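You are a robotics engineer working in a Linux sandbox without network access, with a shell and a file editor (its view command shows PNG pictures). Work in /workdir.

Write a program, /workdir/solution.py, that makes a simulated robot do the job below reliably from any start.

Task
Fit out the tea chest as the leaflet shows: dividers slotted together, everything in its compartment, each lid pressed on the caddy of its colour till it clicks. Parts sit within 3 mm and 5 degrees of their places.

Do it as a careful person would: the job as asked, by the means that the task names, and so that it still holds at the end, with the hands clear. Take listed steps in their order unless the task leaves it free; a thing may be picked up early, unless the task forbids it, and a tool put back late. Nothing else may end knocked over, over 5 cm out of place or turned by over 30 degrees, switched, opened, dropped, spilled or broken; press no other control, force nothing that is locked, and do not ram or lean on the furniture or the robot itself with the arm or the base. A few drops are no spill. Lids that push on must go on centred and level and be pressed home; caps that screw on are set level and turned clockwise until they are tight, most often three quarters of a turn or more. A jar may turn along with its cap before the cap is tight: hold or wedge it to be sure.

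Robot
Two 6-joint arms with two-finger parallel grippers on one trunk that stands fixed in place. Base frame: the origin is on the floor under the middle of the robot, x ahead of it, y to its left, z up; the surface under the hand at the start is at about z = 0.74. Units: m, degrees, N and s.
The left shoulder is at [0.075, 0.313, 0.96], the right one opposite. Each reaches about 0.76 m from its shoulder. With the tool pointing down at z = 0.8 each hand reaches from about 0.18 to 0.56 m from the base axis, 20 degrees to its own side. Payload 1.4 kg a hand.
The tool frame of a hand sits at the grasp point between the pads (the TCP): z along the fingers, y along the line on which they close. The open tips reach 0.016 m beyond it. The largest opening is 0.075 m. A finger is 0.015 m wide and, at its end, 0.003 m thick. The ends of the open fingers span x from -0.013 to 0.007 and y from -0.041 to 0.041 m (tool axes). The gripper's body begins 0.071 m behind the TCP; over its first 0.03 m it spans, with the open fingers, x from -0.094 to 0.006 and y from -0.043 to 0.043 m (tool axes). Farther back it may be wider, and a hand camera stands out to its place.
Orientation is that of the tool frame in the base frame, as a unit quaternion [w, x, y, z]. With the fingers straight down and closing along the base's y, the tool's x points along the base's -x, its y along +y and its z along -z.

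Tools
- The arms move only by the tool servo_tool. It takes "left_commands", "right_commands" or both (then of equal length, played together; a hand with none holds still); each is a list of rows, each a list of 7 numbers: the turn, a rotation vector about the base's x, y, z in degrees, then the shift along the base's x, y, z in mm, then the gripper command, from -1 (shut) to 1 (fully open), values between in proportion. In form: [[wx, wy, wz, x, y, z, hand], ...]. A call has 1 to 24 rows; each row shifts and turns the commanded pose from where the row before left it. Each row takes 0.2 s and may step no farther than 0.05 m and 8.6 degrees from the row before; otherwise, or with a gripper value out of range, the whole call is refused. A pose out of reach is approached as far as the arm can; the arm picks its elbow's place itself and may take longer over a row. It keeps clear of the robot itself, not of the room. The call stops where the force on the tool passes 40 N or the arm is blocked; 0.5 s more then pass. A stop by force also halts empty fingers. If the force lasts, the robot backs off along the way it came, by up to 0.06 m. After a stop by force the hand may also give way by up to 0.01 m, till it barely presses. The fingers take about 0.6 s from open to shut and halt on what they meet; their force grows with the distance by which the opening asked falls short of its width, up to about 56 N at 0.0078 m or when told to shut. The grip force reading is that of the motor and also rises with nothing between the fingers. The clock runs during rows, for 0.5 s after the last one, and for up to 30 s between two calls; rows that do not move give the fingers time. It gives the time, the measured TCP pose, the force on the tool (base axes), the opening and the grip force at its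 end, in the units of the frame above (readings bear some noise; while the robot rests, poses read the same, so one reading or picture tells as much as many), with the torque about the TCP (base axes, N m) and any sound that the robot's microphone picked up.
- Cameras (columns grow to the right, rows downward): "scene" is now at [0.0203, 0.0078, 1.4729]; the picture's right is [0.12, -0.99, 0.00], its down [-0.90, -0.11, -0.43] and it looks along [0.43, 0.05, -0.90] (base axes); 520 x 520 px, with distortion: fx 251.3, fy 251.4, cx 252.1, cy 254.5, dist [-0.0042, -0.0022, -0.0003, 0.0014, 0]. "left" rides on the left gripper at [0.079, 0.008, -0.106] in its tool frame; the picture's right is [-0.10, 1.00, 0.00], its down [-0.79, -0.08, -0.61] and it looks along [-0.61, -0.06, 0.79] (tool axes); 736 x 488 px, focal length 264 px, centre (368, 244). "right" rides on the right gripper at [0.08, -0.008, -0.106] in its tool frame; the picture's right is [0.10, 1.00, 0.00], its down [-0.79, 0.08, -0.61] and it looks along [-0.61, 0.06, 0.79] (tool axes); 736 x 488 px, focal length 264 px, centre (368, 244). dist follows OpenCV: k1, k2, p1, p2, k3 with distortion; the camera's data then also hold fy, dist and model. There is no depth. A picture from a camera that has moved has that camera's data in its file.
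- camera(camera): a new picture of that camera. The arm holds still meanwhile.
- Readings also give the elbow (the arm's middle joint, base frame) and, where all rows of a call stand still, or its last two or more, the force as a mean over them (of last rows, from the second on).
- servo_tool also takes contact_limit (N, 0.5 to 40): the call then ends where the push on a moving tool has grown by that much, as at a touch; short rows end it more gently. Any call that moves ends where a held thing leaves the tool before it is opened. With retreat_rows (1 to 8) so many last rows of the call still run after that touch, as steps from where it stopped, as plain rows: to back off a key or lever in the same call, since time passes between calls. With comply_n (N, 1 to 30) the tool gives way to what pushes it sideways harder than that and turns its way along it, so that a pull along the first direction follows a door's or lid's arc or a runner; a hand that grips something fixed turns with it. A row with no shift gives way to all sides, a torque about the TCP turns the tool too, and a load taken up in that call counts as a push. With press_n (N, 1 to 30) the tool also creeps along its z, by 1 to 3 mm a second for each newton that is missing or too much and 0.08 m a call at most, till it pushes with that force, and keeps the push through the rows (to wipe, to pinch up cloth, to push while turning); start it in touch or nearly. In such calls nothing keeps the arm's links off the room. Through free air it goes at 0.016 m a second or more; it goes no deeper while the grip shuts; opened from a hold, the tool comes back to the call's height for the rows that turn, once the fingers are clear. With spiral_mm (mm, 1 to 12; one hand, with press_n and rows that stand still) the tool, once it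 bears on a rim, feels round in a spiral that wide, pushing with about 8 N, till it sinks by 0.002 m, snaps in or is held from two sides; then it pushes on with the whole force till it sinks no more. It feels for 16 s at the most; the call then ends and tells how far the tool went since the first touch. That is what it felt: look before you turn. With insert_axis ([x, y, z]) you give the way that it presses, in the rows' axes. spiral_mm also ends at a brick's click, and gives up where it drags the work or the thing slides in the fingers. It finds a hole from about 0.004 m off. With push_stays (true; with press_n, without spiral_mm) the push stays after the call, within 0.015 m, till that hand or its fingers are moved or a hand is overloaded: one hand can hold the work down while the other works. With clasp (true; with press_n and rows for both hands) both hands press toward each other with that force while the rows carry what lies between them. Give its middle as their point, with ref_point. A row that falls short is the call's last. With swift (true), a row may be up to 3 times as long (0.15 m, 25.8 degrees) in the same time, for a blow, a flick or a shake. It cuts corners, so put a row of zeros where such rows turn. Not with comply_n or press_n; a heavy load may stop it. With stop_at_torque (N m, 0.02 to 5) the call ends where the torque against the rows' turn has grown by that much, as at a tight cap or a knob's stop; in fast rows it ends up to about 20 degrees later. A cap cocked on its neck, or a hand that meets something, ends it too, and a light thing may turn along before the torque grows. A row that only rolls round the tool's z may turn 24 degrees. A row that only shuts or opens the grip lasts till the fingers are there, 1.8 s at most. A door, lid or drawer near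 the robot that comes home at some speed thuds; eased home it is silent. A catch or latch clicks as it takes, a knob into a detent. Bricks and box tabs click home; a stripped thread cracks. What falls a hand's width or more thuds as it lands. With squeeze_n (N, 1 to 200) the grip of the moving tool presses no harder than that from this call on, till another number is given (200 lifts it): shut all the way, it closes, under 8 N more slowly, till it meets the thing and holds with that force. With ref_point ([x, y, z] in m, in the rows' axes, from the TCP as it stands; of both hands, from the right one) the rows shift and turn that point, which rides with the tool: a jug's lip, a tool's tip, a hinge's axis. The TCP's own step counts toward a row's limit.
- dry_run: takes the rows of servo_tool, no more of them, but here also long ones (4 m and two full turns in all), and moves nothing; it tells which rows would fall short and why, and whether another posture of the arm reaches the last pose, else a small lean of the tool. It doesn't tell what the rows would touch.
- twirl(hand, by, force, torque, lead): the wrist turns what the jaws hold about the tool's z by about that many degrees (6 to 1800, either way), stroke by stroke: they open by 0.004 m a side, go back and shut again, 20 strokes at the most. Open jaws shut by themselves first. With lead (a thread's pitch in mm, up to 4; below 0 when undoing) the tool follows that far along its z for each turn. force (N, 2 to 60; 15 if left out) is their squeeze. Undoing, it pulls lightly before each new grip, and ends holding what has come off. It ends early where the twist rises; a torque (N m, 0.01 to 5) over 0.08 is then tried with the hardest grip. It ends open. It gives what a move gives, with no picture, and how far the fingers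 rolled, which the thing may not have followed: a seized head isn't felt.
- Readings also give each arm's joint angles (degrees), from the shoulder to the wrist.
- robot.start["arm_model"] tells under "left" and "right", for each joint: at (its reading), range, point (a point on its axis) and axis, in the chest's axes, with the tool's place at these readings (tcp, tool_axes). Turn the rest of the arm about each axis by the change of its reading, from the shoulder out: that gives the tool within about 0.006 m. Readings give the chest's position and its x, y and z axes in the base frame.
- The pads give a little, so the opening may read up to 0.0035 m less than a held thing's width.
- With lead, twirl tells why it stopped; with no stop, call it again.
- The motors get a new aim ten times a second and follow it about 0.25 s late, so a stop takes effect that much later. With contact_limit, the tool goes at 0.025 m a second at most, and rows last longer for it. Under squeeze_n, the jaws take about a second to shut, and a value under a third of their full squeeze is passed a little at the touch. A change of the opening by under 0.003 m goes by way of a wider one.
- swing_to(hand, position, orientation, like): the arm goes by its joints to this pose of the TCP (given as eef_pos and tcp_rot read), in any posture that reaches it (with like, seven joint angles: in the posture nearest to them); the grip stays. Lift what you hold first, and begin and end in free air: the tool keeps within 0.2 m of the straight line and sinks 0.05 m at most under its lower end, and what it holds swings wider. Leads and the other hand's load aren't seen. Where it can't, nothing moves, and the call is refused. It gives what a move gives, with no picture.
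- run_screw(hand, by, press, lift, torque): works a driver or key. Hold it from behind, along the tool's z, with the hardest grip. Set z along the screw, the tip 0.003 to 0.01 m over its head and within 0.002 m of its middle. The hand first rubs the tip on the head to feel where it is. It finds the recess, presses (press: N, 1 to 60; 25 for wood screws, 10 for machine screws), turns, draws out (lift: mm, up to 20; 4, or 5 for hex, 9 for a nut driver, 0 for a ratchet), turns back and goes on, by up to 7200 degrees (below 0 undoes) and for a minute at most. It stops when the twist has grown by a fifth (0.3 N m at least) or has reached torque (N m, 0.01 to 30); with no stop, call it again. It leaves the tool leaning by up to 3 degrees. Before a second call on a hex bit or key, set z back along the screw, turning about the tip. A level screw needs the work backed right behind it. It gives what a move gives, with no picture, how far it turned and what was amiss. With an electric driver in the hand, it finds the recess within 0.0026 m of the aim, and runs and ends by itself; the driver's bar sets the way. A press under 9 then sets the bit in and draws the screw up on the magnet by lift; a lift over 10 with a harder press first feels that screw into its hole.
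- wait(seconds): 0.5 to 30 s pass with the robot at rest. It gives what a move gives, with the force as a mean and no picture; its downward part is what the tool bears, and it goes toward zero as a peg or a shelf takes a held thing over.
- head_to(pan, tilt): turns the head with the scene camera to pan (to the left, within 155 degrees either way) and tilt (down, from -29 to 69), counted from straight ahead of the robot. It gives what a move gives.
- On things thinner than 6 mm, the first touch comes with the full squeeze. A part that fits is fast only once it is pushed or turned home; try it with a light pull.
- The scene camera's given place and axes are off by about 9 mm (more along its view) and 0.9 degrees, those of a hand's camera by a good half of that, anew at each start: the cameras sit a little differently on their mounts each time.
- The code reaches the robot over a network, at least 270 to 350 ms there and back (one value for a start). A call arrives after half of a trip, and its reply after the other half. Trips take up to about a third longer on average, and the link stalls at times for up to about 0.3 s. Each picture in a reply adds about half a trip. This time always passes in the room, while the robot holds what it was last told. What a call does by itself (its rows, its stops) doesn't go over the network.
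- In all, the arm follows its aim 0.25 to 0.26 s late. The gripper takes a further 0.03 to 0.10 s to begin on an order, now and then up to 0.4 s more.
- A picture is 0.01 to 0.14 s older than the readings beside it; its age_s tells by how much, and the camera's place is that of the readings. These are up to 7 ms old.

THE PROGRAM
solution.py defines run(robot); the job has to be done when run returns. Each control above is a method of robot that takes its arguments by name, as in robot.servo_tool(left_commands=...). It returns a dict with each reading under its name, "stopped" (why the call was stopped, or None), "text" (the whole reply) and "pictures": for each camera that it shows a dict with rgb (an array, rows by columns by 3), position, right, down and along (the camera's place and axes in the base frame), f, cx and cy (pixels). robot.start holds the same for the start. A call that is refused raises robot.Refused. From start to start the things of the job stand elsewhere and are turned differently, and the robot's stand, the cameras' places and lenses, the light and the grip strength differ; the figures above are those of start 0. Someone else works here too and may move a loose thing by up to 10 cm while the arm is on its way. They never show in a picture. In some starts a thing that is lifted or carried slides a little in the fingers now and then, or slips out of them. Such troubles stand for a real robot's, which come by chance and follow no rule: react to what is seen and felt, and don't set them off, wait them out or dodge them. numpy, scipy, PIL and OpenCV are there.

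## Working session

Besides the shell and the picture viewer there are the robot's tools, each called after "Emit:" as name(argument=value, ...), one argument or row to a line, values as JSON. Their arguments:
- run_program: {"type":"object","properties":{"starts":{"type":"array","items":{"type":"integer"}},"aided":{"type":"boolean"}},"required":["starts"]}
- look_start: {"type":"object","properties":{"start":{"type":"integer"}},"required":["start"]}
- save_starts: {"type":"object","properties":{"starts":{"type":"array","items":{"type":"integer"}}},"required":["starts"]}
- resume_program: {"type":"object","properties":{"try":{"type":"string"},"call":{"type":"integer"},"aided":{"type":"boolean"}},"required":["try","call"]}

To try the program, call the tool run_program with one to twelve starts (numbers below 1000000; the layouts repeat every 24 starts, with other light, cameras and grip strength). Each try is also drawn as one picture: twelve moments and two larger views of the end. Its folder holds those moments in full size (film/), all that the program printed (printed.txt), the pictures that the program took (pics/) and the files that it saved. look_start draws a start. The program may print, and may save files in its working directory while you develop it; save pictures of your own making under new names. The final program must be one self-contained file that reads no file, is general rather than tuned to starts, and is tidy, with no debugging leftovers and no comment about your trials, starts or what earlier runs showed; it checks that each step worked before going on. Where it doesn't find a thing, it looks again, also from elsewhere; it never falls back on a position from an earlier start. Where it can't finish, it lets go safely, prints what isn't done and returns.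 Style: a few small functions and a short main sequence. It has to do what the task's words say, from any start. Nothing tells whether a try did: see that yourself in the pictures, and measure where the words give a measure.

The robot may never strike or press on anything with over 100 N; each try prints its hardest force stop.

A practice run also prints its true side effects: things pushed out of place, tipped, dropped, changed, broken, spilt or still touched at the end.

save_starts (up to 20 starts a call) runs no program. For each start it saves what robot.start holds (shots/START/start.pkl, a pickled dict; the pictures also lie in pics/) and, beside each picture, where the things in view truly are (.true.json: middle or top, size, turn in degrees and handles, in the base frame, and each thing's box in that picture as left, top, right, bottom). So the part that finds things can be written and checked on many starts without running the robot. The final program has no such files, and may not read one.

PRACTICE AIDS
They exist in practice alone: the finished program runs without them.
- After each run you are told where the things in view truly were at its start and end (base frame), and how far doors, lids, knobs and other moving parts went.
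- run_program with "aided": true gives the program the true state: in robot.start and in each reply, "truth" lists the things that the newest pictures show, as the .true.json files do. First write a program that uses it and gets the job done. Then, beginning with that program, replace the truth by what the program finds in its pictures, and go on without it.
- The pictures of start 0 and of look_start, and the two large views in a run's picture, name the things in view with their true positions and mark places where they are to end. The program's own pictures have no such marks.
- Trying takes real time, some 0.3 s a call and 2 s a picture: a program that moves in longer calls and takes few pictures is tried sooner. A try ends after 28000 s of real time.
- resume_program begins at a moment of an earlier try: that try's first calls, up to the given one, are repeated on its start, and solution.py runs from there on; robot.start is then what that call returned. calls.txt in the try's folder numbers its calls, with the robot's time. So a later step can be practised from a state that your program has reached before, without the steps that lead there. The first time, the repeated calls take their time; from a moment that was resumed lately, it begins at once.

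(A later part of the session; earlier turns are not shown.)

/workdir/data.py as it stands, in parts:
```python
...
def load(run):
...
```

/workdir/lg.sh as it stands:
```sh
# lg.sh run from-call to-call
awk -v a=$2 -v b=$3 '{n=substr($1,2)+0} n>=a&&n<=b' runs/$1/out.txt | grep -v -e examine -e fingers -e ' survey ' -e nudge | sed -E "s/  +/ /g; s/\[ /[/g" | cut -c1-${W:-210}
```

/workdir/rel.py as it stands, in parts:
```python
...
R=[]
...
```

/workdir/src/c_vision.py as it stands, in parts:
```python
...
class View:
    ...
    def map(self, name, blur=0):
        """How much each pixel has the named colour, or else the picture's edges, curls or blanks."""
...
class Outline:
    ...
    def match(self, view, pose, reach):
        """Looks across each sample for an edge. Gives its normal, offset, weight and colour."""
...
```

```bash
cd /workdir; cat rel.py; cat > rel2.py <<'E'
import re,glob,sys,collections,numpy as np
num=lambda s:np.array(re.findall(r'-?\d+\.?\d*(?:e-?\d+)?',s),float)
D=collections.defaultdict(list)
for run in sorted(glob.glob('runs/0*')):
    if run[5:8] not in sys.argv[1:]: continue
    try: lines=open(run+'/out.txt').read().split('\n')
    except: continue
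    rel=None; last={}
    for l in lines:
        b=l.split('] ',1)[-1]
        m=re.match(r'take (\w+) ([a-z ]+) (left|right) [\d.]+ tilt ([\d.]+)',b)
        if m: tilt=float(m[4]); kind=m[2]; am=True; arm=m[3]
        if b.startswith('destination'): am=False
        if b.startswith('release ['): rel=num(b)
        m=re.match(r'TRUTH (stowed|review) (\w+) ([a-z ]+) (\[.*?\])',b)
        if m:
            v=num(m[4]); y=round(v[1]/56)*56; x=28*np.sign(v[0]); off=v[:2]-[x,y]
            if m[1]=='stowed' and rel is not None:
                h=np.radians(v[5]); R=np.array([[np.cos(h),np.sin(h)],[-np.sin(h),np.cos(h)]])
                e=dict(run=run[5:],arm=arm,tilt=tilt,rel=rel,got=R@off,R=R,rev=None); D[kind,am].append(e); last[x,y]=e; rel=None
            elif m[1]=='review' and (x,y) in last: e=last[x,y]; e['rev']=e['R']@off
np.set_printoptions(precision=1,suppress=True,linewidth=200)
for k in sorted(D):
  for lo,hi in((0,12),(12,22),(22,32),(32,70)):
    v=[e for e in D[k] if lo<=e['tilt']<hi]
    if not v: continue
    g=np.array([e['got'] for e in v]); r=np.array([e['rel'][:3] for e in v]); w=np.array([e['rev']-e['got'] for e in v if e['rev'] is not None]or[[0,0]])
    print(k,lo,hi,len(v),'rel',r.mean(0),r.std(0),'got',g.mean(0),g.std(0),'rev-got',w.mean(0),w.std(0))
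E
python3 rel2.py 019 020 021
```

```text
import glob,re,sys,numpy as np
np.set_printoptions(precision=2,suppress=True,linewidth=170)
vec=lambda s:np.array(re.search(r'\[([^\]]*)\]',s)[1].split(),float)
R=[]
for f in sorted(sum([glob.glob(f'runs/{p}*/out.txt') for p in sys.argv[1:]],[])):
    L=[l.split('] ',1) for l in open(f).read().split('\n') if l.startswith('[') and '] ' in l]; last={}; rel=None; tilt=0
    for i,(h,l) in enumerate(L):
        l=l.strip()
        m=re.search(r'^(destination|take).* tilt ([\d.]+)',l)
        if m: tilt=float(m[2])
        if l.startswith('take'): arm=re.search('left|right',l)[0]
        if l.startswith('release ['): rel=vec(l)
        if l.startswith('gripped') and 'closed' in l: last.pop(l.split()[1]+' closed caddy',None)
        m=re.match(r'(standing|TRUTH review) ([a-z ]+) \[',l)
        if m:
            v=vec(l); seat=np.array([np.sign(v[0])*28,round(v[1]/56)*56]); key=m[2] if 'jar' not in m[2] else m[2]+str(seat[1])
            if m[1]=='standing' and rel is not None:
                a=np.radians(v[5]); M=np.array([[np.cos(a),np.sin(a)],[-np.sin(a),np.cos(a)]])
                last[key]=dict(run=f.split('/')[1],h=h,kind=m[2].split(' ',1)[1],rel=rel,M=M,st=M@(v[:2]-seat),tilt=tilt,arm=arm,head=v[5]); R.append(last[key]); rel=None
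            elif m[1]!='standing' and key in last and 'rv' not in last[key]: last[key]['rv']=last[key]['M']@(v[:2]-seat)
for kind in('caddy','closed caddy','jar','carton'):
  for sg in (1,-1):
    for lo,hi in((-9,2),(2,3.5),(3.5,9)):
        S=[r for r in R if r['kind']==kind and lo<=r['rel'][2]<hi and r['head']*sg>0]
        if len(S)<3: continue
        a=np.array([r['rel'][:2] for r in S]); b=np.array([r['st']-r['rel'][:2] for r in S]); V=[r for r in S if 'rv' in r]
        print(kind,sg,lo,len(S),'rel',a.mean(0),a.std(0),'st-rel',b.mean(0),b.std(0),end=' ')
        if V: c=np.array([r['rv']-r['st'] for r in V]); d=np.array([r['rv']-r['rel'][:2] for r in V]); print('rv-st',c.mean(0),c.std(0),'rv-rel',d.mean(0),d.std(0))
        else: print()
for run in sorted({r['run'] for r in R}):
    V=[r for r in R if r['run']==run and 'rv' in r and r['kind']=='closed caddy']
    if V: d=np.array([r['rv']-r['rel'][:2] for r in V]); c=np.array([r['rv']-r['st'] for r in V]); print(run,len(V),'rv-rel',d.mean(0),d.std(0),'rv-st',c.mean(0),c.std(0))
('caddy', False) 0 12 3 rel [ 0.2 -0.4  2.2] [0.4 0.1 0.5] got [ 1.3 -0.5] [1.1 0.4] rev-got [0. 0.] [0. 0.]
('caddy', False) 12 22 44 rel [-0.  0.  2.] [0.5 0.3 0.9] got [0.8 0. ] [1.2 0.7] rev-got [-0.1 -0. ] [0.2 0.3]
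('caddy', False) 22 32 46 rel [-0.1 -0.   2.4] [0.6 0.4 1.1] got [1.4 0.2] [1.2 0.7] rev-got [0. 0.] [0. 0.]
('caddy', False) 32 70 6 rel [-0.3  0.2  2.6] [0.3 0.2 1.1] got [1.6 0.6] [0.9 0.8] rev-got [ 0.3 -0.5] [0. 0.]
('carton', False) 0 12 10 rel [ 0.  -0.1  2.1] [0.5 0.3 0.7] got [-0.3 -0.2] [0.4 0.5] rev-got [0.1 0.1] [0.2 0.3]
('carton', False) 12 22 6 rel [-0.1  0.   2.5] [0.4 0.6 1.2] got [-0.6  0.1] [0.2 0.6] rev-got [ 0.1 -0.3] [0.1 0.2]
('carton', False) 22 32 3 rel [ 0.1 -0.1  2.3] [0.3 0.5 0.1] got [0.  0.2] [0.1 0.9] rev-got [-0.  -0.1] [0.1 0.3]
('carton', False) 32 70 1 rel [0.  0.3 4.4] [0. 0. 0.] got [-0.4  0.4] [0. 0.] rev-got [-0.2 -0.3] [0. 0.]
('closed caddy', False) 0 12 1 rel [-0.   0.6  2.9] [0. 0. 0.] got [0.1 0.6] [0. 0.] rev-got [2.5 1. ] [0. 0.]
('closed caddy', False) 12 22 8 rel [-0.1  0.1  2.8] [0.9 0.4 1.4] got [-0.3 -0.2] [0.7 0.7] rev-got [-0.2  0. ] [0.2 0.3]
('closed caddy', False) 22 32 8 rel [0.1 0.  2.3] [0.5 0.5 1.3] got [-0.5 -0.3] [0.4 0.7] rev-got [-0.5  0. ] [0.3 0.4]
('closed caddy', True) 0 12 1 rel [-0.4  0.2  2.1] [0. 0. 0.] got [-0.5 -0.8] [0. 0.] rev-got [ 0.8 -1.3] [0. 0.]
('closed caddy', True) 12 22 6 rel [-0.2  0.   3.4] [0.5 0.4 1.1] got [-0.1  0.5] [1.  0.7] rev-got [-0.2 -0.1] [0.2 0.4]
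('closed caddy', True) 22 32 18 rel [-0.2  0.1  2.5] [0.6 0.6 1.1] got [-1.   0.1] [1.1 1.3] rev-got [-0.5 -0.3] [0.9 0.6]
('closed caddy', True) 32 70 4 rel [-0.5  0.1  2.8] [1.  0.5 0.8] got [-1.3  0.5] [1. 1.] rev-got [ 0.4 -0.2] [1.9 0.6]
('jar', False) 0 12 16 rel [-0.2 -0.1  2.3] [0.5 0.5 1.1] got [-0.2 -0.2] [0.9 0.9] rev-got [-0.2  0.1] [0.3 0.3]
('jar', False) 12 22 34 rel [-0.   0.   2.3] [0.7 0.6 1.3] got [0.  0.1] [0.9 1. ] rev-got [-0.3  0.1] [0.3 0.2]
('jar', False) 22 32 33 rel [-0.2 -0.1  2.1] [0.4 0.4 0.9] got [ 0.  -0.2] [1.1 0.8] rev-got [-0.3  0.2] [0.3 0.4]
('jar', False) 32 70 2 rel [ 0.2 -0.1  2.8] [0.1 0.2 0.7] got [-0.7 -0.5] [0.4 0.5] rev-got [-0.3 -0.1] [0.  0.5]
('jar', True) 0 12 1 rel [0.1 0.1 3.7] [0. 0. 0.] got [0.7 0.4] [0. 0.] rev-got [0.3 0. ] [0. 0.]
('jar', True) 22 32 3 rel [-0.2  0.1  2.9] [0.2 0.5 0.4] got [-0.2  0.8] [0.2 1. ] rev-got [-0.5 -0.1] [0.2 0.4]
('lid', False) 0 12 14 rel [ 0.  -0.5  3.8] [1.  1.1 1.8] got [-0.2 -0.7] [1.4 1.7] rev-got [-0.2 -0. ] [0.2 0.2]
('lid', False) 12 22 39 rel [-0.2  0.1  2.9] [0.7 0.5 1.2] got [-1. -0.] [1.2 0.9] rev-got [-0.2 -0.1] [0.4 0.2]
('lid', False) 22 32 36 rel [-0.2  0.1  2.7] [0.7 0.5 1.3] got [-1.   0.2] [1.4 0.9] rev-got [-0.4 -0. ] [0.3 0.3]
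('lid', False) 32 70 7 rel [ 0.2 -0.2  3.6] [1.1 0.5 1.9] got [-0.1  0.2] [1.5 0.9] rev-got [-0.4 -0.3] [0.2 0.2]
```

```bash
cd /workdir; grep -h -e SETBACK -e " take " -e destination -e FAILED -e DONE -e TEXT -e "search " runs/021_start70/out.txt | sed -E 's/  +/ /g' | cut -c1-180 | awk '{n=substr($1,2)+0} n>=500' | head -130
```

```text
[507 p153 t956] DONE red closed caddy at y = 0 mm 1 1.48
[507 p153 t956] SETBACK the yellow caddy is out of reach
[507 p153 t956] FAILED yellow caddy at y = 56 mm 10 False
[510 p154 t969] take blue lid right 8.62 tilt 34.50 35.00 at [374.41 74.17 739.95 -0.43 0.26 -6.9 ]
[514 p155 t976] destination True [547.35 73.01 797.48 -0.01 -0.32 55.62] tilt 35.23 margin 28.93
[527 p157 t996] TEXT heard: snap
[540 p160 t1010] DONE blue closed caddy at y = -56 mm 1 1.84
[540 p160 t1010] SETBACK the yellow caddy is out of reach
[540 p160 t1010] FAILED yellow caddy at y = 56 mm 11 False
[545 p161 t1028] take purple lid left 6.77 tilt 21.24 30.00 at [ 316.52 -127.51 744.71 -0.56 -10.84 4.75]
[549 p162 t1035] destination True [548.73 18.68 797.36 0.04 0.09 -48.06] tilt 29.69 margin 27.74
[561 p164 t1056] TEXT heard: snap
[570 p167 t1065] DONE purple closed caddy at y = -112 mm 1 1.61
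[570 p167 t1065] SETBACK the yellow caddy is out of reach
[570 p167 t1065] FAILED yellow caddy at y = 56 mm 12 False
[573 p168 t1079] take pink carton left 12.27 tilt 53.47 60.00 at [665.19 416.54 744.59 4.25 9.21 43.24]
[579 p169 t1088] destination False [346.57 2.48 740. -0. -0. -60. ] tilt 59.87 margin 28.74
[580 p169 t1093] TEXT heard: pop
[587 p170 t1106] take pink carton left 3.95 tilt 15.07 15.00 at [347.89 2.61 739.02 0.16 -0.18 -59.93]
[591 p171 t1112] destination True [495.99 129.24 748.04 -0.87 0.85 -1.17] tilt 14.39 margin 34.90
[608 p175 t1135] DONE pink carton at y = 0 mm 2 0.60
[608 p175 t1135] SETBACK the yellow caddy is out of reach
[608 p175 t1135] FAILED yellow caddy at y = 56 mm 13 False
[611 p176 t1146] take amber jar left 3.06 tilt 19.76 20.00 at [381.38 636.92 739.55 -0.05 0.25 2.83]
[616 p177 t1154] destination True [459.19 -29.95 747.59 0.14 0.13 -35.82] tilt 19.77 margin 35.94
[635 p181 t1180] DONE amber jar at y = -112 mm 1 0.92
[635 p181 t1180] SETBACK the yellow caddy is out of reach
[635 p181 t1180] FAILED yellow caddy at y = 56 mm 14 False
[638 p182 t1192] take white jar left 3.47 tilt 14.70 15.00 at [361.63 171.34 739.06 -0.23 0.33 -2.07]
[642 p183 t1200] destination True [458.98 27.05 748.21 0.15 0.26 -40.1 ] tilt 14.83 margin 33.03
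[652 p185 t1213] SETBACK something holds the left hand up
[654 p185 t1216] destination True [458.87 27.8 747.96 -0. 0.3 -38.6 ] tilt 14.62 margin 32.64
[664 p187 t1227] SETBACK something holds the left hand up
[666 p187 t1230] destination True [458.58 26.15 747.5 -0.04 -0.01 -44.07] tilt 15.18 margin 33.50
[675 p189 t1241] SETBACK something holds the left hand up
[677 p189 t1244] destination True [458.55 27.44 748.35 0.01 0.4 -41.59] tilt 14.95 margin 33.09
[687 p191 t1255] SETBACK something holds the left hand up
[689 p191 t1258] destination True [458.67 27.04 748.19 0. 0.24 -40.68] tilt 15.04 margin 33.35
[698 p193 t1268] SETBACK something holds the left hand up
[699 p193 t1270] destination True [458.4 27.05 747.9 -0.05 0.17 -46.87] tilt 15.26 margin 33.42
[709 p195 t1282] SETBACK something holds the left hand up
[710 p195 t1284] destination True [458.33 27.06 748.38 0.02 0.4 -44.98] tilt 15.14 margin 33.27
[719 p197 t1294] SETBACK something holds the left hand up
[720 p197 t1296] destination True [458.34 26.68 748.36 0.02 0.33 -47.29] tilt 15.30 margin 33.34
[729 p199 t1306] SETBACK something holds the left hand up
[731 p199 t1309] destination True [458.14 27.1 748.04 0.02 0.4 -46.07] tilt 15.31 margin 33.80
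[740 p201 t1319] SETBACK something holds the left hand up
[741 p201 t1321] destination True [459.1 27.59 748.02 0. 0.38 -41.42] tilt 15.44 margin 34.16
[750 p203 t1332] SETBACK something holds the left hand up
[750 p203 t1332] FAILED white jar at y = -56 mm 10 False
[759 p204 t1352] take white jar left 2.66 tilt 9.94 10.00 at [361.25 170.73 739.75 -0.02 0.07 -5.15]
[763 p205 t1358] destination True [457.56 139.6 748.08 -0.05 0.27 -57.51] tilt 9.61 margin 31.77
[780 p209 t1379] DONE white jar at y = 56 mm 1 0.50
[782 p210 t1385] take yellow caddy left 40.13 tilt 44.93 70.00 at [388.69 241.48 766.93 92.15 3.61 13.56]
[788 p211 t1396] SETBACK the yellow caddy was missed
[797 p214 t1417] search yellow caddy [378.9 286.86 769.79 81.95 39.84 18.91]
[799 p215 t1432] take yellow caddy left 16.94 tilt 4.10 95.00 at [380.66 290.21 767.89 79.78 44.03 12.13]
[803 p216 t1438] destination False [376.76 108.65 763. 90.73 52.38 -90.73] tilt 4.92 margin 37.98
[810 p217 t1463] take yellow caddy right 12.54 tilt 45.87 45.00 at [377.51 105.78 763.89 92.26 50.2 -88.43]
[814 p218 t1470] destination False [362.8 -47.32 740. -0. 0. 130. ] tilt 44.33 margin 28.85
[826 p219 t1509] take yellow caddy left 5.86 tilt 15.50 15.00 at [362.21 -51.55 742.6 -4.77 14.22 133.89]
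[832 p220 t1520] destination False [361.24 147.67 740. -0. -0. -30. ] tilt 15.02 margin 54.75
[838 p221 t1535] take yellow caddy left 5.82 tilt 14.40 15.00 at [359.58 149.83 738.39 -0.24 0.61 -29.85]
[842 p222 t1541] destination True [514.33 139.95 748.03 0.3 0.02 -52.98] tilt 14.81 margin 30.41
[859 p226 t1564] DONE yellow caddy at y = 56 mm 19 0.67
[862 p227 t1573] take yellow lid right 9.03 tilt 4.96 5.00 at [ 312.79 -287.31 745.08 -0.15 -9.96 0.26]
[866 p228 t1580] destination False [365.75 -39.69 740. 0. -0. 90. ] tilt 5.11 margin 40.17
[874 p229 t1604] take yellow lid left 4.42 tilt 19.85 20.00 at [366.9 -41.37 739.55 0.18 0.07 93.34]
[878 p230 t1611] destination True [524.78 141.14 797.65 0.12 0.27 -49.11] tilt 20.03 margin 35.44
[891 p232 t1631] TEXT heard: snap
[902 p236 t1644] take yellow closed caddy left 2.73 tilt 19.64 20.00 at [521.43 142.67 747.41 0.08 0.37 -48.67]
[917 p240 t1661] DONE yellow closed caddy at y = 56 mm 3 0.90
[919 p241 t1664] take white jar left 4.63 tilt 24.83 25.00 at [465.16 141.41 747.87 -0.07 0.22 -59.63]
[927 p243 t1677] SETBACK the left arm did not get where it was sent
[929 p243 t1681] SETBACK the left arm did not get where it was sent
[929 p243 t1681] destination True [464.14 29.91 746.87 -0.34 -0. -59.26] tilt 24.90 margin 48.60
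[931 p244 t1683] SETBACK the chest is not where it was
[933 p245 t1689] destination True [449.68 -1.09 748. -0. -0. -58.66] tilt 24.73 margin 48.67
[941 p247 t1703] SETBACK something holds the left hand up
[942 p247 t1705] destination True [460.58 -12.9 748.35 0. 0.08 -42.43] tilt 24.72 margin 47.79
[951 p249 t1716] SETBACK something holds the left hand up
[952 p249 t1718] destination True [460.64 -12.79 748.18 -0.32 0.09 -52.92] tilt 26.70 margin 50.26
[961 p251 t1729] SETBACK something holds the left hand up
[963 p251 t1732] destination True [461.11 -11.84 748.1 -0.11 0.35 -44.06] tilt 25.12 margin 48.54
[972 p253 t1743] SETBACK something holds the left hand up
[974 p253 t1746] destination True [460.57 -12.49 748.34 -0.15 0.17 -57.39] tilt 27.09 margin 49.93
[983 p255 t1756] SETBACK something holds the left hand up
[985 p255 t1759] destination True [460.65 -12.7 748.33 0.01 -0.11 -53.92] tilt 27.20 margin 51.16
[994 p257 t1770] SETBACK something holds the left hand up
[996 p257 t1773] destination True [460.65 -12.58 747.75 -0.15 -0.2 -53.74] tilt 27.40 margin 51.70
[1005 p259 t1783] SETBACK something holds the left hand up
[1005 p259 t1783] FAILED white jar at y = -56 mm 20 False
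[1010 p259 t1791] SETBACK something holds the left hand up
[1014 p259 t1797] SETBACK something holds the left hand up
[1015 p259 t1799] TEXT stopped in row 9 (left hand): the force on the tool passed its limit at 40 N (the readings are from after the stop); the commanded pose is now the measured o
[1015 p259 t1799] SETBACK the left arm fell short: stopped in row 9 (left hand): the force on the tool passed its limit at 40 N (the readings are from after the stop); the commande
[1020 p259 t1807] SETBACK something holds the left hand up
[1026 p259 t1815] SETBACK something holds the left hand up
[1031 p259 t1822] SETBACK something holds the left hand up
```

```bash
cd /workdir; grep -e "SETBACK" runs/01[4-9]*/out.txt runs/02*/out.txt | grep -e divider | sed -E 's/  +/ /g; s/runs.//; s/out.txt//' | cut -c1-150 | head -40;  grep -e "SETBACK" runs/021_start{54,60,73,80,83,91,100}/out.txt | sed -E 's/  +/ /g; s/runs.//; s/out.txt//' | cut -c1-150
```

```text
014_start50/:[95 p42 t208] SETBACK the wood long divider does not go down
014_start56/:[123 p52 t233] SETBACK the wood long divider does not find its grooves
014_start57/:[131 p51 t256] SETBACK the wood long divider does not find its grooves
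014_start58/:[96 p42 t213] SETBACK the wood long divider does not go down
014_start58/:[98 p42 t222] SETBACK the left hand has no way to put the wood long divider down
014_start58/:[98 p42 t222] SETBACK the left hand has no way to put the wood long divider down
014_start58/:[98 p42 t222] SETBACK the left hand has no way to put the wood long divider down
014_start58/:[98 p42 t222] SETBACK the left hand has no way to put the wood long divider down
014_start58/:[98 p42 t222] SETBACK the left hand has no way to put the wood long divider down
014_start58/:[98 p42 t222] SETBACK the left hand has no way to put the wood long divider down
014_start58/:[98 p42 t222] SETBACK the left hand has no way to put the wood long divider down
014_start58/:[98 p42 t222] SETBACK the left hand has no way to put the wood long divider down
014_start58/:[98 p42 t222] SETBACK the left hand has no way to put the wood long divider down
014_start58/:[117 p48 t265] SETBACK the wood long divider is not where it was
014_start58/:[126 p51 t289] SETBACK the wood long divider is out of reach
014_start58/:[135 p55 t338] SETBACK the wood long divider is not where it was
014_start58/:[143 p58 t358] SETBACK the wood long divider is out of reach
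014_start58/:[160 p65 t403] SETBACK the wood long divider is out of reach
014_start58/:[167 p68 t433] SETBACK the wood long divider is out of reach
014_start58/:[174 p71 t458] SETBACK the wood long divider is out of reach
014_start58/:[190 p77 t511] SETBACK the wood long divider was missed
014_start63/:[169 p72 t335] SETBACK the wood short divider does not find its grooves
014_start63/:[228 p97 t407] SETBACK the wood short divider does not find its grooves
021_start87/:[67 p27 t173] SETBACK the fingers do not get round the wood long divider
021_start54/:[230 p87 t427] SETBACK something holds the right hand up
021_start54/:[379 p126 t707] SETBACK the purple caddy is not where it was
021_start54/:[842 p231 t1452] SETBACK the amber jar has slipped out
021_start60/:[550 p154 t951] SETBACK the pink carton has caught on an edge
021_start73/:[216 p85 t407] SETBACK the green caddy has slipped out
021_start73/:[232 p90 t444] SETBACK the green caddy has slipped out
021_start73/:[261 p97 t521] SETBACK something holds the left hand up
021_start73/:[314 p108 t628] SETBACK the yellow caddy is not where it was
021_start73/:[876 p239 t1539] SETBACK the amber jar has slipped out
021_start80/:[547 p152 t976] SETBACK the blue lid has not clicked
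021_start80/:[558 p154 t998] SETBACK something holds the right hand up
021_start80/:[574 p156 t1025] SETBACK the blue lid has not clicked
021_start80/:[586 p158 t1048] SETBACK the blue lid has not clicked
021_start80/:[600 p160 t1074] SETBACK the blue lid has not clicked
021_start80/:[616 p162 t1101] SETBACK the blue lid has not clicked
021_start80/:[630 p164 t1126] SETBACK the blue lid has not clicked
021_start80/:[734 p190 t1305] SETBACK the fingers do not get round the pink carton
021_start91/:[429 p130 t752] SETBACK the yellow lid has not clicked
021_start91/:[445 p132 t778] SETBACK the yellow lid has not clicked
021_start91/:[449 p133 t784] SETBACK the yellow lid has shifted in the fingers
021_start91/:[449 p133 t784] SETBACK the right hand has no way to put the yellow lid down
021_start91/:[449 p133 t784] SETBACK the right hand has no way to put the yellow lid down
021_start91/:[449 p133 t784] SETBACK the right hand has no way to put the yellow lid down
021_start91/:[449 p133 t784] SETBACK the right hand has no way to put the yellow lid down
021_start91/:[449 p133 t784] SETBACK the right hand has no way to put the yellow lid down
021_start91/:[449 p133 t784] SETBACK the right hand has no way to put the yellow lid down
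021_start91/:[449 p133 t784] SETBACK the right hand has no way to put the yellow lid down
```

```bash
cd /workdir; awk '{n=substr($1,2)+0} n>=219&&n<=236' runs/021_start54/out.txt | sed -E "s/  +/ /g; s/\[ /[/g" | cut -c1-150; echo; awk '{n=substr($1,2)+0} n>=208&&n<=268' runs/021_start73/out.txt | grep -v -e examine -e survey | sed -E "s/  +/ /g; s/\[ /[/g" | cut -c1-150
```

```text
[219 p84 t405] chest right [-0.52 -0.86 -0.84 -0.18 -0.11 0.17] q 0.89 shown 0.91 [0.33 0.32 0.33 0.11 0.12 0.11]
[219 p84 t405] load wood short divider [-0.39 -0.22 -0.72 -0.03 0.24 -0.03] q 0.75 0.88 shown 0.08 [1.83 0.47 2.41 0.57 2.3 0.52]
[219 p84 t405] side wood short divider [1. 0. -1.21 -0. -0.15 -0. ] q 0.62 0.91 shown 0.40 [0.59 0.32 0.39 0.1 0.29 0.1 ]
[219 p84 t405] TRUTH held wood short divider [-0.82 84.15 8.46 -0.32 -0.2 -0.05] []
[219 p84 t405] down [-0.82 0.15 0.46 -0.32 -0.2 -0.05] [0.26 0.66]
[221 p84 t411] move left 7 miss [0.64 1.76 -5.08 0.33 0.47 0.09] F [12.3, -10.2, -0.6]
[222 p85 t411] chest right [-0.49 -0.94 -0.83 -0.12 -0.14 0.14] q 0.88 shown 1.00 [0.33 0.32 0.33 0.11 0.12 0.11]
[222 p85 t411] seated [-0.34 0.01 0.07 -0.01 -0.05 -0. ] [0.03 0.12] 0.70 0.51
[222 p85 t411] DONE wood short divider at y = 84 mm 1 0.00
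[222 p85 t411] PLAN [('green caddy', 'left', inf), ('green caddy', 'right', 18.3)]
[224 p85 t419] move left 24 miss [-0.23 0.63 3.76 -0.15 -0.38 0.18] F [2.3, -0.4, 0.9]
[225 p85 t422] move right 12 miss [2.48 -0.2 2.21 -0. -0.67 -0.28] F [-18.4, 5.5, 1.0]
[226 p86 t422] sight green caddy [-0.25 1.88 0.41 0.68 -0.39 0.17] q 0.72 0.43 shown 0.87 [0.34 0.34 0.33 0.38 0.31 1.81]
[226 p86 t422] take green caddy right 18.05 tilt 52.29 65.00 at [708.17 -480.58 743.12 -4.64 12.29 -35.45]
[227 p86 t424] move right 2 miss [-4.78 -0.09 -9.14 0.31 1.33 -0.08] F [-7.2, 1.9, -0.6]
[228 p87 t424] sight green caddy [0.85 0.77 0.17 -0.54 0.66 -1.23] q 0.71 0.65 shown 0.90 [0.4 0.33 0.36 0.67 0.44 2.87]
[230 p87 t427] nudge [10.47 0.11 25.63 -0.73 -2.82 0.6 ]
[230 p87 t427] SETBACK something holds the right hand up
[230 p87 t427] PLAN [('green caddy', 'left', inf), ('green caddy', 'right', 19.8)]
[231 p87 t430] move right 3 miss [-0.12 2.95 -2.34 -0.01 0.34 0.45] F [-1.6, 1.4, 0.6]
[232 p88 t430] sight green caddy [-1.12 -1.76 -0.25 0.33 -0.57 0.37] q 0.62 0.47 shown 0.93 [0.36 0.33 0.33 0.56 0.22 2.31]
[232 p88 t430] take green caddy right 19.57 tilt 52.19 65.00 at [707.89 -481.57 743.04 -1.56 12.95 -7.98]
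[233 p88 t432] move right 2 miss [-1.4 -1.31 -0.14 -0.16 0.32 -0.31] F [3.9, -0.6, 0.2]
[234 p89 t432] sight green caddy [0.54 0.08 0.31 0.57 0.31 0.54] q 0.68 0.66 shown 0.94 [0.4 0.33 0.38 0.68 0.44 2.96]
[235 p89 t433] nudge [1.84 -3.01 8.05 -0.31 -0.86 -0.46]
[236 p89 t434] nudge [0.13 -1.15 1.82 -0.12 -0.34 -0.21]

[208 p83 t397] move right 14 miss [-4.49 -3.5 -0.39 0.2 0.24 -0.1 ] F [-1.6, 2.1, -0.1]
[209 p84 t397] sight green caddy [-2.63 0.77 -0.15 -0.65 0.36 -5.36] q 0.94 0.79 shown 1.00 [0.35 0.34 0.39 0.18 0.18 1.84]
[209 p84 t397] take green caddy right 6.95 tilt 29.65 30.00 at [534.63 -569.53 739.12 -0.23 0.5 0.16]
[210 p84 t399] move right 2 miss [-0.26 3.21 -1.47 0.06 0.01 -0.13] F [1.1, -0.9, 0.1]
[211 p85 t399] sight green caddy [0.1 0.52 0.21 -0.05 -0.09 -0.87] q 0.92 0.81 shown 1.00 [0.36 0.33 0.36 0.18 0.18 2.7 ]
[212 p85 t400] nudge [0.72 3.1 -1.79 0.24 0.07 0.84]
[213 p85 t401] nudge [-0.06 1.15 -2. 0.24 0.04 0.36]
[214 p85 t403] move right 4 miss [-0.27 -1.6 -0.4 0.24 0.13 -0.03] F [-1.9, 1.2, 1.9]
[215 p85 t404] gripped green caddy 43.80 [0.67 -2.35 -0.44 0.11 -0.09 -0.23]
[215 p85 t404] destination True [529.1 43.56 748.17 0.2 -0.33 42.23] tilt 30.40 margin 29.09
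[216 p85 t407] TEXT stopped in row 11 (right hand): the held thing left the tool; the commanded pose is now the measured one
[216 p85 t407] SETBACK the green caddy has slipped out
[217 p85 t412] move right 15 miss [-4.51 -2.07 0.93 -0.46 -0.2 -0.86] F [0.7, -0.1, 1.0]
[218 p85 t416] move right 12 miss [5.5 -2.25 2.7 -0.08 -0.51 0.16] F [-3.1, 0.7, -1.4]
[220 p86 t421] move right 20 miss [-2.09 0.54 -3.6 0.33 -0.28 0.22] F [2.9, 0.1, 0.2]
[222 p87 t424] move right 4 miss [0.24 -1.72 1.17 -0.15 0.1 -0.08] F [2.0, -0.8, 0.1]
[224 p88 t428] move right 16 miss [-1.25 0.44 -0.53 0.39 0.19 -0.12] F [1.6, 0.3, 0.8]
[224 p88 t428] search green caddy [530.08 -527.75 742.59 11.25 2.3 -16.7 ]
[224 p88 t428] PLAN [('green caddy', 'left', inf), ('green caddy', 'right', 6.8)]
[225 p88 t434] move right 15 miss [2.94 -0.2 1.57 -0.22 -0.31 -0.03] F [-2.4, 1.7, -0.1]
[226 p89 t434] sight green caddy [-1.11 -2.54 0.72 -0.4 -0.39 1.23] q 0.94 0.74 shown 0.85 [0.35 0.35 0.42 0.29 0.43 2.54]
[226 p89 t434] take green caddy right 6.85 tilt 19.97 30.00 at [528.98 -530.29 743.31 10.87 1.98 -15.44]
[227 p89 t436] move right 2 miss [-4.55 2.05 -5.9 0.17 1.08 -0.13] F [3.4, -2.1, -0.6]
[228 p90 t436] sight green caddy [0.57 0.07 0.81 -0.12 0.02 -0.58] q 0.95 0.77 shown 0.79 [0.38 0.33 0.38 0.6 0.3 3.5 ]
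[229 p90 t438] nudge [0.61 -0.56 3.02 -0.2 -0.32 0.06]
[230 p90 t440] move right 5 miss [0.58 -0.18 -0.13 0.04 -0.18 0.2 ] F [-9.9, 3.5, 0.6]
[231 p90 t442] gripped green caddy 44.30 [0.49 -0.86 -1.53 0.13 -0.12 -0.05]
[231 p90 t442] destination True [529.1 43.56 748.17 0.2 -0.33 42.23] tilt 30.29 margin 29.17
[232 p90 t444] TEXT heard: thud stopped in row 10 (right hand): the held thing left the tool; the commanded pose is now the measured one
[232 p90 t444] SETBACK the green caddy has slipped out
[233 p90 t449] move right 15 miss [-5.08 -3.59 2.13 -0.23 -0.06 -0.62] F [1.9, 0.1, 1.6]
[234 p90 t453] move right 15 miss [1.49 -0.36 -0.21 -0.3 0.09 0.36] F [-3.8, 0.4, -0.7]
[236 p91 t457] move right 12 miss [1.09 -0.39 0.88 -0.14 0.03 -0.01] F [-1.8, 1.0, -0.2]
[238 p92 t461] move right 14 miss [-2.3 1.04 -2.93 0.04 0.5 -0.03] F [1.2, -1.0, 0.5]
[240 p93 t466] move right 18 miss [-0.06 0.37 3.47 0.86 0.31 -0.2 ] F [1.7, -0.4, 1.6]
[240 p93 t466] search green caddy [622.41 -578.17 765.19 68.28 69.02 65.93]
[240 p93 t466] PLAN [('green caddy', 'left', inf), ('green caddy', 'right', 17.8)]
[241 p93 t477] move right 18 miss [2.09 -0.59 -1.57 -0.22 -0.11 -0.07] F [-3.7, 2.2, -0.4]
[242 p94 t477] sight green caddy [-0.76 -3.6 -4.99 -3.1 -0.55 1.38] q 0.76 0.67 shown 0.94 [0.32 0.4 0.36 0.2 0.84 0.19]
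[242 p94 t477] take green caddy right 17.80 tilt 46.53 135.00 at [621.65 -581.78 760.2 64.9 70.95 64.94]
[243 p94 t479] move right 4 miss [0.09 -0.54 1.55 0.08 0.11 -0.22] F [0.5, -0.5, 0.9]
[244 p95 t479] sight green caddy [-0.87 0.23 0.25 -0.84 0.12 0.16] q 0.77 0.20 shown 1.00 [0.32 0.37 0.33 0.2 1.4 0.2 ]
[245 p95 t482] move right 7 miss [-0.25 -0.65 0.13 -0.3 -0.06 0.32] F [10.8, -5.7, -1.8]
[246 p95 t484] gripped green caddy 44.70 [-0.18 0.74 -1.74 -0.41 0.04 0.27]
[246 p95 t484] destination False [310.99 34.81 763. -46.72 80.93 46.72] tilt 45.01 margin 46.52
[248 p95 t493] move right 36 miss [-1.3 -0.64 -5.25 -0.7 0.66 -0.14] F [0.5, -0.9, 0.8]
[249 p95 t495] lean right miss [-0.22 0.67 2.72 0.35 -0.13 -0.02] F [-2.4, -2.5, 3.9] [-0.06, 0.06, 0.02]
[251 p95 t499] move right 9 miss [2.12 2.79 4.72 0.67 -0.51 0.13] F [0.1, 0.4, -1.7]
[251 p95 t499] PLAN [('green caddy', 'left', 10.9), ('green caddy', 'right', 15.2)]
[252 p95 t508] move right 21 miss [-2.57 -1.4 -0.46 -0.17 -0.16 -0.15] F [0.6, 1.2, -1.2]
[253 p95 t512] move left 16 miss [1.72 0.35 0.25 -0.03 -0.17 -0.2 ] F [-0.8, 0.6, 1.2]
[254 p96 t512] sight green caddy [-1.02 -1.15 7.23 1. 5.29 -0.21] q 0.86 0.65 shown 0.91 [0.33 0.33 0.65 0.42 1.2 0.23]
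[254 p96 t512] take green caddy left 10.99 tilt 41.79 50.00 at [309.76 34.38 770.23 -44.12 85.13 49.9 ]
[255 p96 t515] move left 3 miss [-1.93 2.34 -1.04 0.18 0.47 0.2 ] F [-1.4, 0.3, 1.6]
[256 p97 t515] sight green caddy [0.46 0.94 -1.27 -3.51 -5.64 0.17] q 0.79 0.58 shown 0.93 [0.33 0.33 0.53 1.18 0.25 0.23]
[257 p97 t516] nudge [-1.82 -0.39 -3.15 0.9 2.05 0.12]
[258 p97 t518] move left 5 miss [0.65 -1.4 11.78 -0.17 0.53 0.56] F [-6.3, -0.3, 10.0]
[259 p97 t519] nudge [0.68 -1.36 10.98 -0.18 0.47 0.5 ]
[261 p97 t521] nudge [2.51 -1.51 12.38 -0.31 2.07 0.99]
[261 p97 t521] SETBACK something holds the left hand up
[263 p97 t525] move left 8 miss [-0.96 0.75 -15.76 -0.36 -0.93 -0.71] F [0.0, -0.8, -1.2]
[263 p97 t525] PLAN [('green caddy', 'left', 11.5), ('green caddy', 'right', 15.3)]
[265 p97 t537] move left 32 miss [-1.03 -1.49 -0.39 -0.49 0.52 0.05] F [-0.2, 0.4, 0.6]
[266 p98 t537] sight green caddy [-2.16 -0.69 -6.19 0.8 -0.98 -0.25] q 0.93 0.78 shown 0.97 [0.32 0.35 0.34 0.26 0.69 0.17]
[266 p98 t537] take green caddy left 11.39 tilt 45.81 45.00 at [308.06 34.63 762.78 -51.34 78.07 40.73]
[267 p98 t539] move left 4 miss [0.52 1.11 -0.7 0.14 -0.4 0.23] F [1.0, 0.5, 0.8]
[268 p99 t539] sight green caddy [0.09 -0.01 -0.04 -0.82 -1.56 -0.03] q 0.93 0.72 shown 1.00 [0.36 0.32 0.33 1.63 0.16 0.16]
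```

```bash
cd /workdir; W=150 sh lg.sh 021_start60 535 562; echo;  W=150 sh lg.sh 021_start80 724 742
```

```text
[535 p150 t922] move right 16 miss [-0.69 -0.89 -2.95 -0.53 0.22 0.01] F [1.0, 0.5, 0.4]
[536 p150 t924] lean right miss [-0.54 -0.58 0.93 0.19 0.17 -0.02] F [0.8, 1.1, 1.9] [-0.11, -0.05, -0.01]
[538 p150 t928] move right 6 miss [1.22 -0.25 2.24 0.51 -0.58 -0.11] F [0.4, 1.0, -0.6]
[538 p150 t928] PLAN [('pink carton', 'left', 8.6), ('pink carton', 'right', 4.2)]
[539 p150 t933] move right 16 miss [0.87 0.39 0.39 0.02 0.18 0.29] F [-1.9, 0.3, 0.5]
[540 p151 t933] sight pink carton [1.72 -0.48 -1.2 0.17 -0.15 -0.05] q 0.99 0.98 shown 1.00 [0.33 0.36 0.44 0.21 0.22 0.27]
[540 p151 t933] take pink carton right 4.17 tilt 9.92 10.00 at [401.97 -136.84 738.8 0.13 -0.19 29.95]
[541 p151 t936] move right 3 miss [-0.52 -1.84 -0.85 -0.1 -0.13 -0.3 ] F [-0.6, 0.6, 1.0]
[542 p152 t936] sight pink carton [-0.1 0.23 0.1 0.02 0.02 -0.04] q 1.00 0.99 shown 1.00 [0.35 0.33 0.39 0.2 0.19 0.25]
[543 p152 t938] move right 4 miss [-1.12 0.16 -0.06 0.37 0.12 0.24] F [-1.0, -0.2, 0.8]
[544 p152 t940] gripped pink carton 46.30 [-1.31 0.26 -0.46 0.27 0.18 0.23]
[544 p152 t940] destination True [498.61 -71.93 747.45 0.13 -0. -0.58] tilt 9.68 margin 29.34
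[545 p152 t944] move right 15 miss [-0.31 0.21 -1.55 -0.32 0.28 -0.3 ] F [-14.2, -8.1, -4.8]
[546 p153 t944] chest right [0.31 -0.4 -1.36 -0.02 0.32 -0.1 ] q 0.96 shown 0.62 [0.32 0.32 0.33 0.12 0.14 0.1 ]
[546 p153 t944] load pink carton [0.59 0.01 -0.07 0.06 0.29 -0. ] q 0.92 0.96 shown 0.92 [0.35 0.33 0.39 0.22 0.2 0.26]
[546 p153 t944] TRUTH held pink carton [-30.13 0.41 92.02 -0.16 0.2 -0.2 ] []
[547 p153 t947] move right 4 miss [-0.77 -0.4 -5.01 0.08 0.02 0.23] F [0.9, 1.5, -0.6]
[548 p154 t947] chest right [0.74 -1.07 -1.53 -0.09 0.33 -0.16] q 0.89 shown 0.61 [0.32 0.32 0.33 0.11 0.13 0.1 ]
[548 p154 t947] load pink carton [0.03 0.04 -0.03 0.27 -0.03 0.08] q 0.91 0.97 shown 0.98 [0.35 0.32 0.38 0.23 0.2 0.24]
[548 p154 t947] TRUTH held pink carton [-29.46 0.2 47.96 -0.07 -0.01 0.14] []
[550 p154 t951] lean right miss [2.83 0.92 18.32 0.53 -0.95 -0.15] F [0.7, 0.0, 5.5] [-0.2, -0.05, 0.01]
[550 p154 t951] SETBACK the pink carton has caught on an edge
[551 p154 t953] move right 7 miss [1.98 0.75 0.34 0.04 0.35 -0.33] F [13.5, 6.5, 0.8]
[551 p154 t953] destination True [499.7 -73.25 746.63 -0.08 0.33 -0.84] tilt 9.60 margin 29.05
[552 p154 t956] move right 3 miss [-0.96 -0.21 0.82 -0.31 -0.36 0.3 ] F [3.4, 1.8, -0.3]
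[553 p155 t956] chest right [-0.08 1.03 -0.68 -0.01 0.22 0.15] q 0.97 shown 0.63 [0.32 0.32 0.33 0.12 0.14 0.1 ]
[553 p155 t956] load pink carton [0.07 -0.01 -0.08 0.15 0.04 -0.01] q 0.86 0.96 shown 0.92 [0.35 0.33 0.39 0.23 0.21 0.27]
[553 p155 t956] TRUTH held pink carton [-29.13 -1.22 94.03 -0.22 -0.19 0.26] []
[554 p155 t959] move right 4 miss [0.04 1.59 0.89 0.42 -0. 0.13] F [8.8, 4.4, -0.6]
[555 p156 t959] chest right [-0.12 0.08 -0.77 -0.06 0.22 -0.1 ] q 0.91 shown 0.63 [0.32 0.32 0.33 0.11 0.13 0.1 ]
[555 p156 t959] load pink carton [-0.03 0.04 0.01 0.32 -0.05 -0.01] q 0.90 0.96 shown 1.00 [0.35 0.32 0.38 0.23 0.2 0.23]
[555 p156 t959] TRUTH held pink carton [-27.79 1.55 53.89 0.29 -0.11 0.06] []
[557 p156 t963] lean right miss [-0.24 -0.73 0.2 0.02 0.07 -0.32] F [0.2, -0.2, -0.4] [-0.01, 0.05, 0.01]
[558 p156 t964] move right 2 miss [-1.12 -0.99 0.1 -0.1 0.07 -0.33] F [-0.3, -0.2, 0.1]
[559 p157 t964] chest right [0.1 -0.83 -1.02 -0.07 0.11 -0.02] q 0.87 shown 0.64 [0.32 0.32 0.32 0.11 0.12 0.1 ]
[560 p157 t966] release [-0.58 -0.16 2.21 -0.09 0.07 -0.25]
[562 p157 t970] move right 5 miss [1.71 0.38 2.03 0.1 -0.34 0.11] F [12.5, 7.2, -0.8]

[724 p187 t1282] move right 4 miss [0.93 -0.14 1.65 0.13 -0.16 -0.1 ] F [-0.9, -0.5, -0.6]
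[725 p188 t1282] chest right [-0.7 0.66 -0.18 0.3 -0.51 0.12] q 0.95 shown 0.51 [0.33 0.33 0.34 0.12 0.17 0.11]
[725 p188 t1282] standing purple closed caddy [26.69 -112.37 8.17 -0.03 0.07 68.95] q 0.74 0.78 shown 0.74
[725 p188 t1282] TRUTH stowed purple closed caddy [26.69 -112.37 8.17 -0.03 0.07 68.95] []
[725 p188 t1282] DONE purple closed caddy at y = -112 mm 2 1.37
[725 p188 t1282] PLAN [('pink carton', 'left', 13.7), ('pink carton', 'right', inf)]
[726 p188 t1288] move right 17 miss [-0.9 1.48 0.45 -0.33 0.08 0.06] F [1.1, -1.3, 0.6]
[727 p188 t1293] move left 18 miss [0.43 -3.06 1.32 -0.11 0.13 -0.12] F [-4.2, -0.8, 1.0]
[728 p189 t1293] sight pink carton [-0.82 0.67 0.23 0.18 -0.08 -0.68] q 0.98 0.93 shown 0.90 [0.35 0.33 0.35 0.17 0.18 0.26]
[728 p189 t1293] take pink carton left 13.16 tilt 55.01 55.00 at [677.09 375.81 738.11 0.11 0.4 -30.44]
[729 p189 t1299] move left 22 miss [-1.96 3.06 -1.83 -0.16 -0.1 0.28] F [-9.9, 0.9, 2.4]
[730 p190 t1299] sight pink carton [0.13 3.52 -0.13 0.56 -0.2 0.65] q 0.93 0.81 shown 0.86 [0.35 0.34 0.33 0.18 0.19 0.37]
[731 p190 t1301] move left 3 miss [3.65 -0.61 1.86 -0.2 -0.56 -0.08] F [1.8, -0.9, 0.2]
[735 p190 t1307] move left 6 miss [0.87 -0.63 6.16 -0.03 -0.14 -0.03] F [-2.8, 0.6, -0.9]
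[735 p190 t1307] PLAN [('pink carton', 'left', 14.9), ('pink carton', 'right', inf)]
[736 p190 t1310] move left 3 miss [-2.99 0.18 -8.86 0.21 0.96 -0.16] F [5.6, -0.1, -0.4]
[737 p191 t1310] sight pink carton [1.07 -1.17 0.74 -0.13 -0.08 -0.84] q 0.91 0.91 shown 0.82 [0.38 0.33 0.33 0.19 0.18 0.29]
[737 p191 t1310] take pink carton left 14.44 tilt 55.51 55.00 at [678.29 378.17 738.72 0.62 -0.26 59.36]
[738 p191 t1312] move left 3 miss [0.74 0.1 5.15 -0.06 -0.22 0.25] F [-6.1, -0.4, 1.6]
[739 p192 t1312] sight pink carton [-0.89 -0.47 -0.61 0.09 0.07 0.64] q 0.95 0.84 shown 0.89 [0.35 0.33 0.33 0.18 0.18 0.33]
[741 p192 t1316] move left 3 miss [1.12 0.01 -0.57 0.15 -0.37 0.17] F [-11.6, 0.8, 0.9]
[742 p192 t1318] gripped pink carton 46.50 [1.36 -0.04 -0.18 0.15 -0.37 0.12]
[742 p192 t1318] destination False [334.84 -179.82 740. 0. 0. -60. ] tilt 55.32 margin 57.01
```

```bash
cd /workdir; cat > dy.py <<'E'
import pickle,sys,numpy as np
np.set_printoptions(precision=1,suppress=True,linewidth=170)
f=open(f'runs/{sys.argv[1]}/log.pkl','rb'); h=sys.argv[2]; a,b=map(int,sys.argv[3:5])
for k in range(b+1):
    n,kw,r=pickle.load(f)
    if k<a: continue
    if n=='camera': print(k,n,np.array(r['pictures'][kw['camera']]['position'])*1000, r.get(h+'_eef_pos')); continue
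    c=kw.get(h+'_commands')
    print(k,'t',r['clock'],len(c) if c else None,np.sum(c,0)[:6] if c else '',np.array(r[h+'_eef_pos'])*1000,np.array(r[h+'_joint angles']),r[h+'_force'])
E
python3 dy.py 021_start54 right 225 240; python3 dy.py 021_start73 left 253 264;  python3 dy.py 021_start80 left 729 736; awk '{n=substr($1,2)+0} n>=731&&n<=735' runs/021_start80/out.txt
```

```text
225 t 422.9 13 [ -20.1  -30.3    3.6  215.9 -247.   -21.5] [ 716.9 -483.6  853.6] [-16.3  68.7   0.   40.1  18.6  84.1 -12. ] [-18.4, 5.5, 1.0]
226 camera [ 583.4 -482.9  855.8] None
227 t 424.9 3 [  0.1   0.   -2.5  -2.6   6.4 -14.4] [ 709.5 -479.9  825.6] [-15.7  68.4   0.   46.2  14.1  86.3 -10.3] [-7.2, 1.9, -0.6]
228 camera [ 576.6 -473.2  830.7] None
229 t 426.6 1 [-0.7 -0.5 -1.   5.3  0.9  6.8] [ 720.7 -478.5  849. ] [-15.1  68.4   0.   42.5  15.2  87.7  -9.9] [-16.2, 4.1, 0.3]
230 t 427.6 1 [-0.5 -1.7  0.3  6.2  0.2 16.3] [ 726.1 -478.2  861. ] [-14.9  68.6   0.   40.2  16.   87.7  -9.9] [-3.5, 1.2, -0.7]
231 t 430.1 4 [  1.4   3.8   1.8 -13.5  -2.9 -15.7] [ 715.1 -477.9  848.9] [-15.5  68.6   0.   40.7  19.   85.7 -11.2] [-1.6, 1.4, 0.6]
232 camera [ 581.7 -473.8  852.8] None
233 t 432.1 3 [-0.3 -2.1 -2.   0.9 -6.7 -5.2] [ 712.1 -484.1  834.7] [-15.9  68.2   0.   45.1  14.4  86.6 -10.3] [3.9, -0.6, 0.2]
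234 camera [ 579.2 -476.5  837.3] None
235 t 433.8 1 [ 0.5  0.   0.7  2.3  0.8 -0. ] [ 716.2 -486.2  843.2] [-16.2  68.7   0.   42.8  15.5  85.7 -10.3] [10.0, -2.7, -0.7]
236 t 434.8 1 [ 0.2  0.7  0.5 -1.   4.  -6. ] [ 715.1 -482.3  836.9] [-16.   68.9   0.   43.5  15.2  85.5 -10.3] [-13.9, 3.9, 0.5]
237 t 436.9 6 [  0.3   0.3   0.7  -0.4   3.4 -39.8] [ 715.7 -479.9  798.6] [-15.9  72.5   0.   44.8  10.7  84.9 -10.4] [1.6, -0.4, 0.4]
238 t 438.3 2 [-0.  0. -0.  0.  0.  0.] [ 717.  -480.1  798.1] [-15.9  72.5   0.   45.2   9.7  84.9 -10.4] [-1.8, -0.5, 0.5]
239 t 444.0 24 [   6.3  -12.8   45.5 -280.5  492.5   97.7] [428.9  11.1 883.3] [ 41.2  20.1   0.  130.5 -35.7  92.8  -1.4] [3.5, 2.3, -3.2]
240 t 446.0 6 [ -0.5   0.6   0.   -1.9  -0.5 -73.2] [429.8  12.3 817.9] [ 41.3  33.4   0.  132.3 -51.   92.9  -1.3] [0.4, 0.4, 0.6]
253 t 512.9 17 [ -40.6   45.7   47.6  136.2 -310.4 -174.4] [347.3  82.1 848.4] [ 15.1  35.7   0.  105.   48.3  51.8  71.5] [-0.8, 0.6, 1.2]
254 camera [337.9  94.4 980. ] None
255 t 515.1 4 [ -1.5   1.4   0.2  -5.    1.9 -33.8] [343.   83.8 815. ] [ 14.5  41.    0.  106.6  43.1  50.3  70.8] [-1.4, 0.3, 1.6]
256 camera [337.4  99.  946.5] None
257 t 516.6 1 [-3.  -5.   0.   0.7 -1.9  0.6] [342.7  81.7 812. ] [ 14.4  39.5   0.  110.8  36.   48.5  70.4] [6.1, -0.8, -3.3]
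258 t 518.8 6 [ -0.7  -1.3  -0.1  -0.3   0.9 -42.1] [345.6  81.1 785.7] [ 14.2  43.5   0.  111.9  29.   47.9  70.5] [-6.3, -0.3, 10.0]
259 t 519.8 1 [ 0.2 -0.4 -0.4 -0.6  1.1 -8.9] [345.3  80.7 784.9] [ 14.2  43.7   0.  111.9  28.8  47.9  70.6] [-3.6, 1.5, 14.7]
260 t 520.9 1 [ 0.2 -0.4 -0.3 -0.3  1.4 -8.2] [346.6  80.5 784.4] [ 14.2  44.3   0.  111.1  29.8  47.6  70.9] [-4.8, 1.1, 17.7]
261 t 521.9 1 [-0.4  1.8  1.   2.1 -2.7 15.9] [347.3  81.1 786.1] [ 14.   44.4   0.  110.6  30.6  47.4  70.8] [-6.7, 0.4, 10.7]
262 t 524.5 9 [-0.  -0.6 -0.1  3.   1.3 74.8] [346.4  82.1 843.7] [ 13.9  35.1   0.  109.8  40.6  47.4  69.7] [-3.6, -0.4, -0.3]
263 t 525.7 2 [-0.  0.  0.  0.  0.  0.] [346.6  82.3 843.8] [ 13.8  35.1   0.  109.8  40.6  47.4  69.7] [0.0, -0.8, -1.2]
264 t 534.3 24 [ -40.7  -88.7 -104.3  -23.1    2.7   32.2] [325.2  86.8 875.4] [ 22.9  24.3   0.  105.1  53.2  43.4 -64.4] [-3.6, 0.7, -0.5]
729 t 1299.3 23 [ 14.1  -7.2  89.4  -3.9  -2.5 -34.8] [678.9 369.5 824.2] [  2.6  69.    0.   44.1  31.1 136.2  46.9] [-9.9, 0.9, 2.4]
730 camera [605.  260.6 817.9] None
731 t 1301.9 4 [  0.7  -1.    0.3   4.9  -5.  -19.8] [684.5 368.7 802.4] [  2.8  72.5   0.   42.6  28.5 136.9  47. ] [1.8, -0.9, 0.2]
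732 t 1303.0 1 [ 0.2  0.5  0.1 -3.   1.2 -1. ] [679.6 369.4 793.4] [  2.8  72.2   0.   45.   27.1 137.   47. ] [7.3, -0.7, -1.1]
733 t 1304.2 1 [ 0.  -0.1  0.1  0.9  0.6  5. ] [679.2 369.4 796. ] [  2.8  71.9   0.   44.9  27.6 137.   47. ] [1.4, 0.4, -1.7]
734 t 1305.4 1 [ 0.  -0.2  0.1  1.3  0.6  3. ] [683.7 371.  809. ] [  2.8  71.9   0.   42.4  29.3 137.6  47.2] [-17.4, 2.7, 2.4]
735 t 1307.8 7 [-0.  -0.7  0.   1.7  0.3 63.1] [684.4 369.9 867.7] [  2.9  69.4   0.   34.   40.2 137.6  47.2] [-2.8, 0.6, -0.9]
736 t 1310.1 4 [ -0.2   1.   -0.2  -4.2   2.7 -10.4] [677.5 371.5 851. ] [  2.7  68.4   0.   39.1  37.4 137.2  46.7] [5.6, -0.1, -0.4]
[731 p190 t1301]   move left 3 miss [ 3.65 -0.61  1.86 -0.2  -0.56 -0.08] F [1.8, -0.9, 0.2]
[732 p190 t1303]     nudge [-1.28 -0.02 -6.97 -0.01  0.13 -0.07]
[733 p190 t1304]     nudge [-1.67 -0.11 -4.35 -0.06  0.22 -0.05]
[734 p190 t1305]     nudge [ 2.96  1.16  8.5   0.37 -0.72  0.41]
[734 p190 t1305] SETBACK the fingers do not get round the pink carton
[735 p190 t1307]   move left 6 miss [ 0.87 -0.63  6.16 -0.03 -0.14 -0.03] F [-2.8, 0.6, -0.9]
[735 p190 t1307] PLAN [('pink carton', 'left', 14.9), ('pink carton', 'right', inf)]
```

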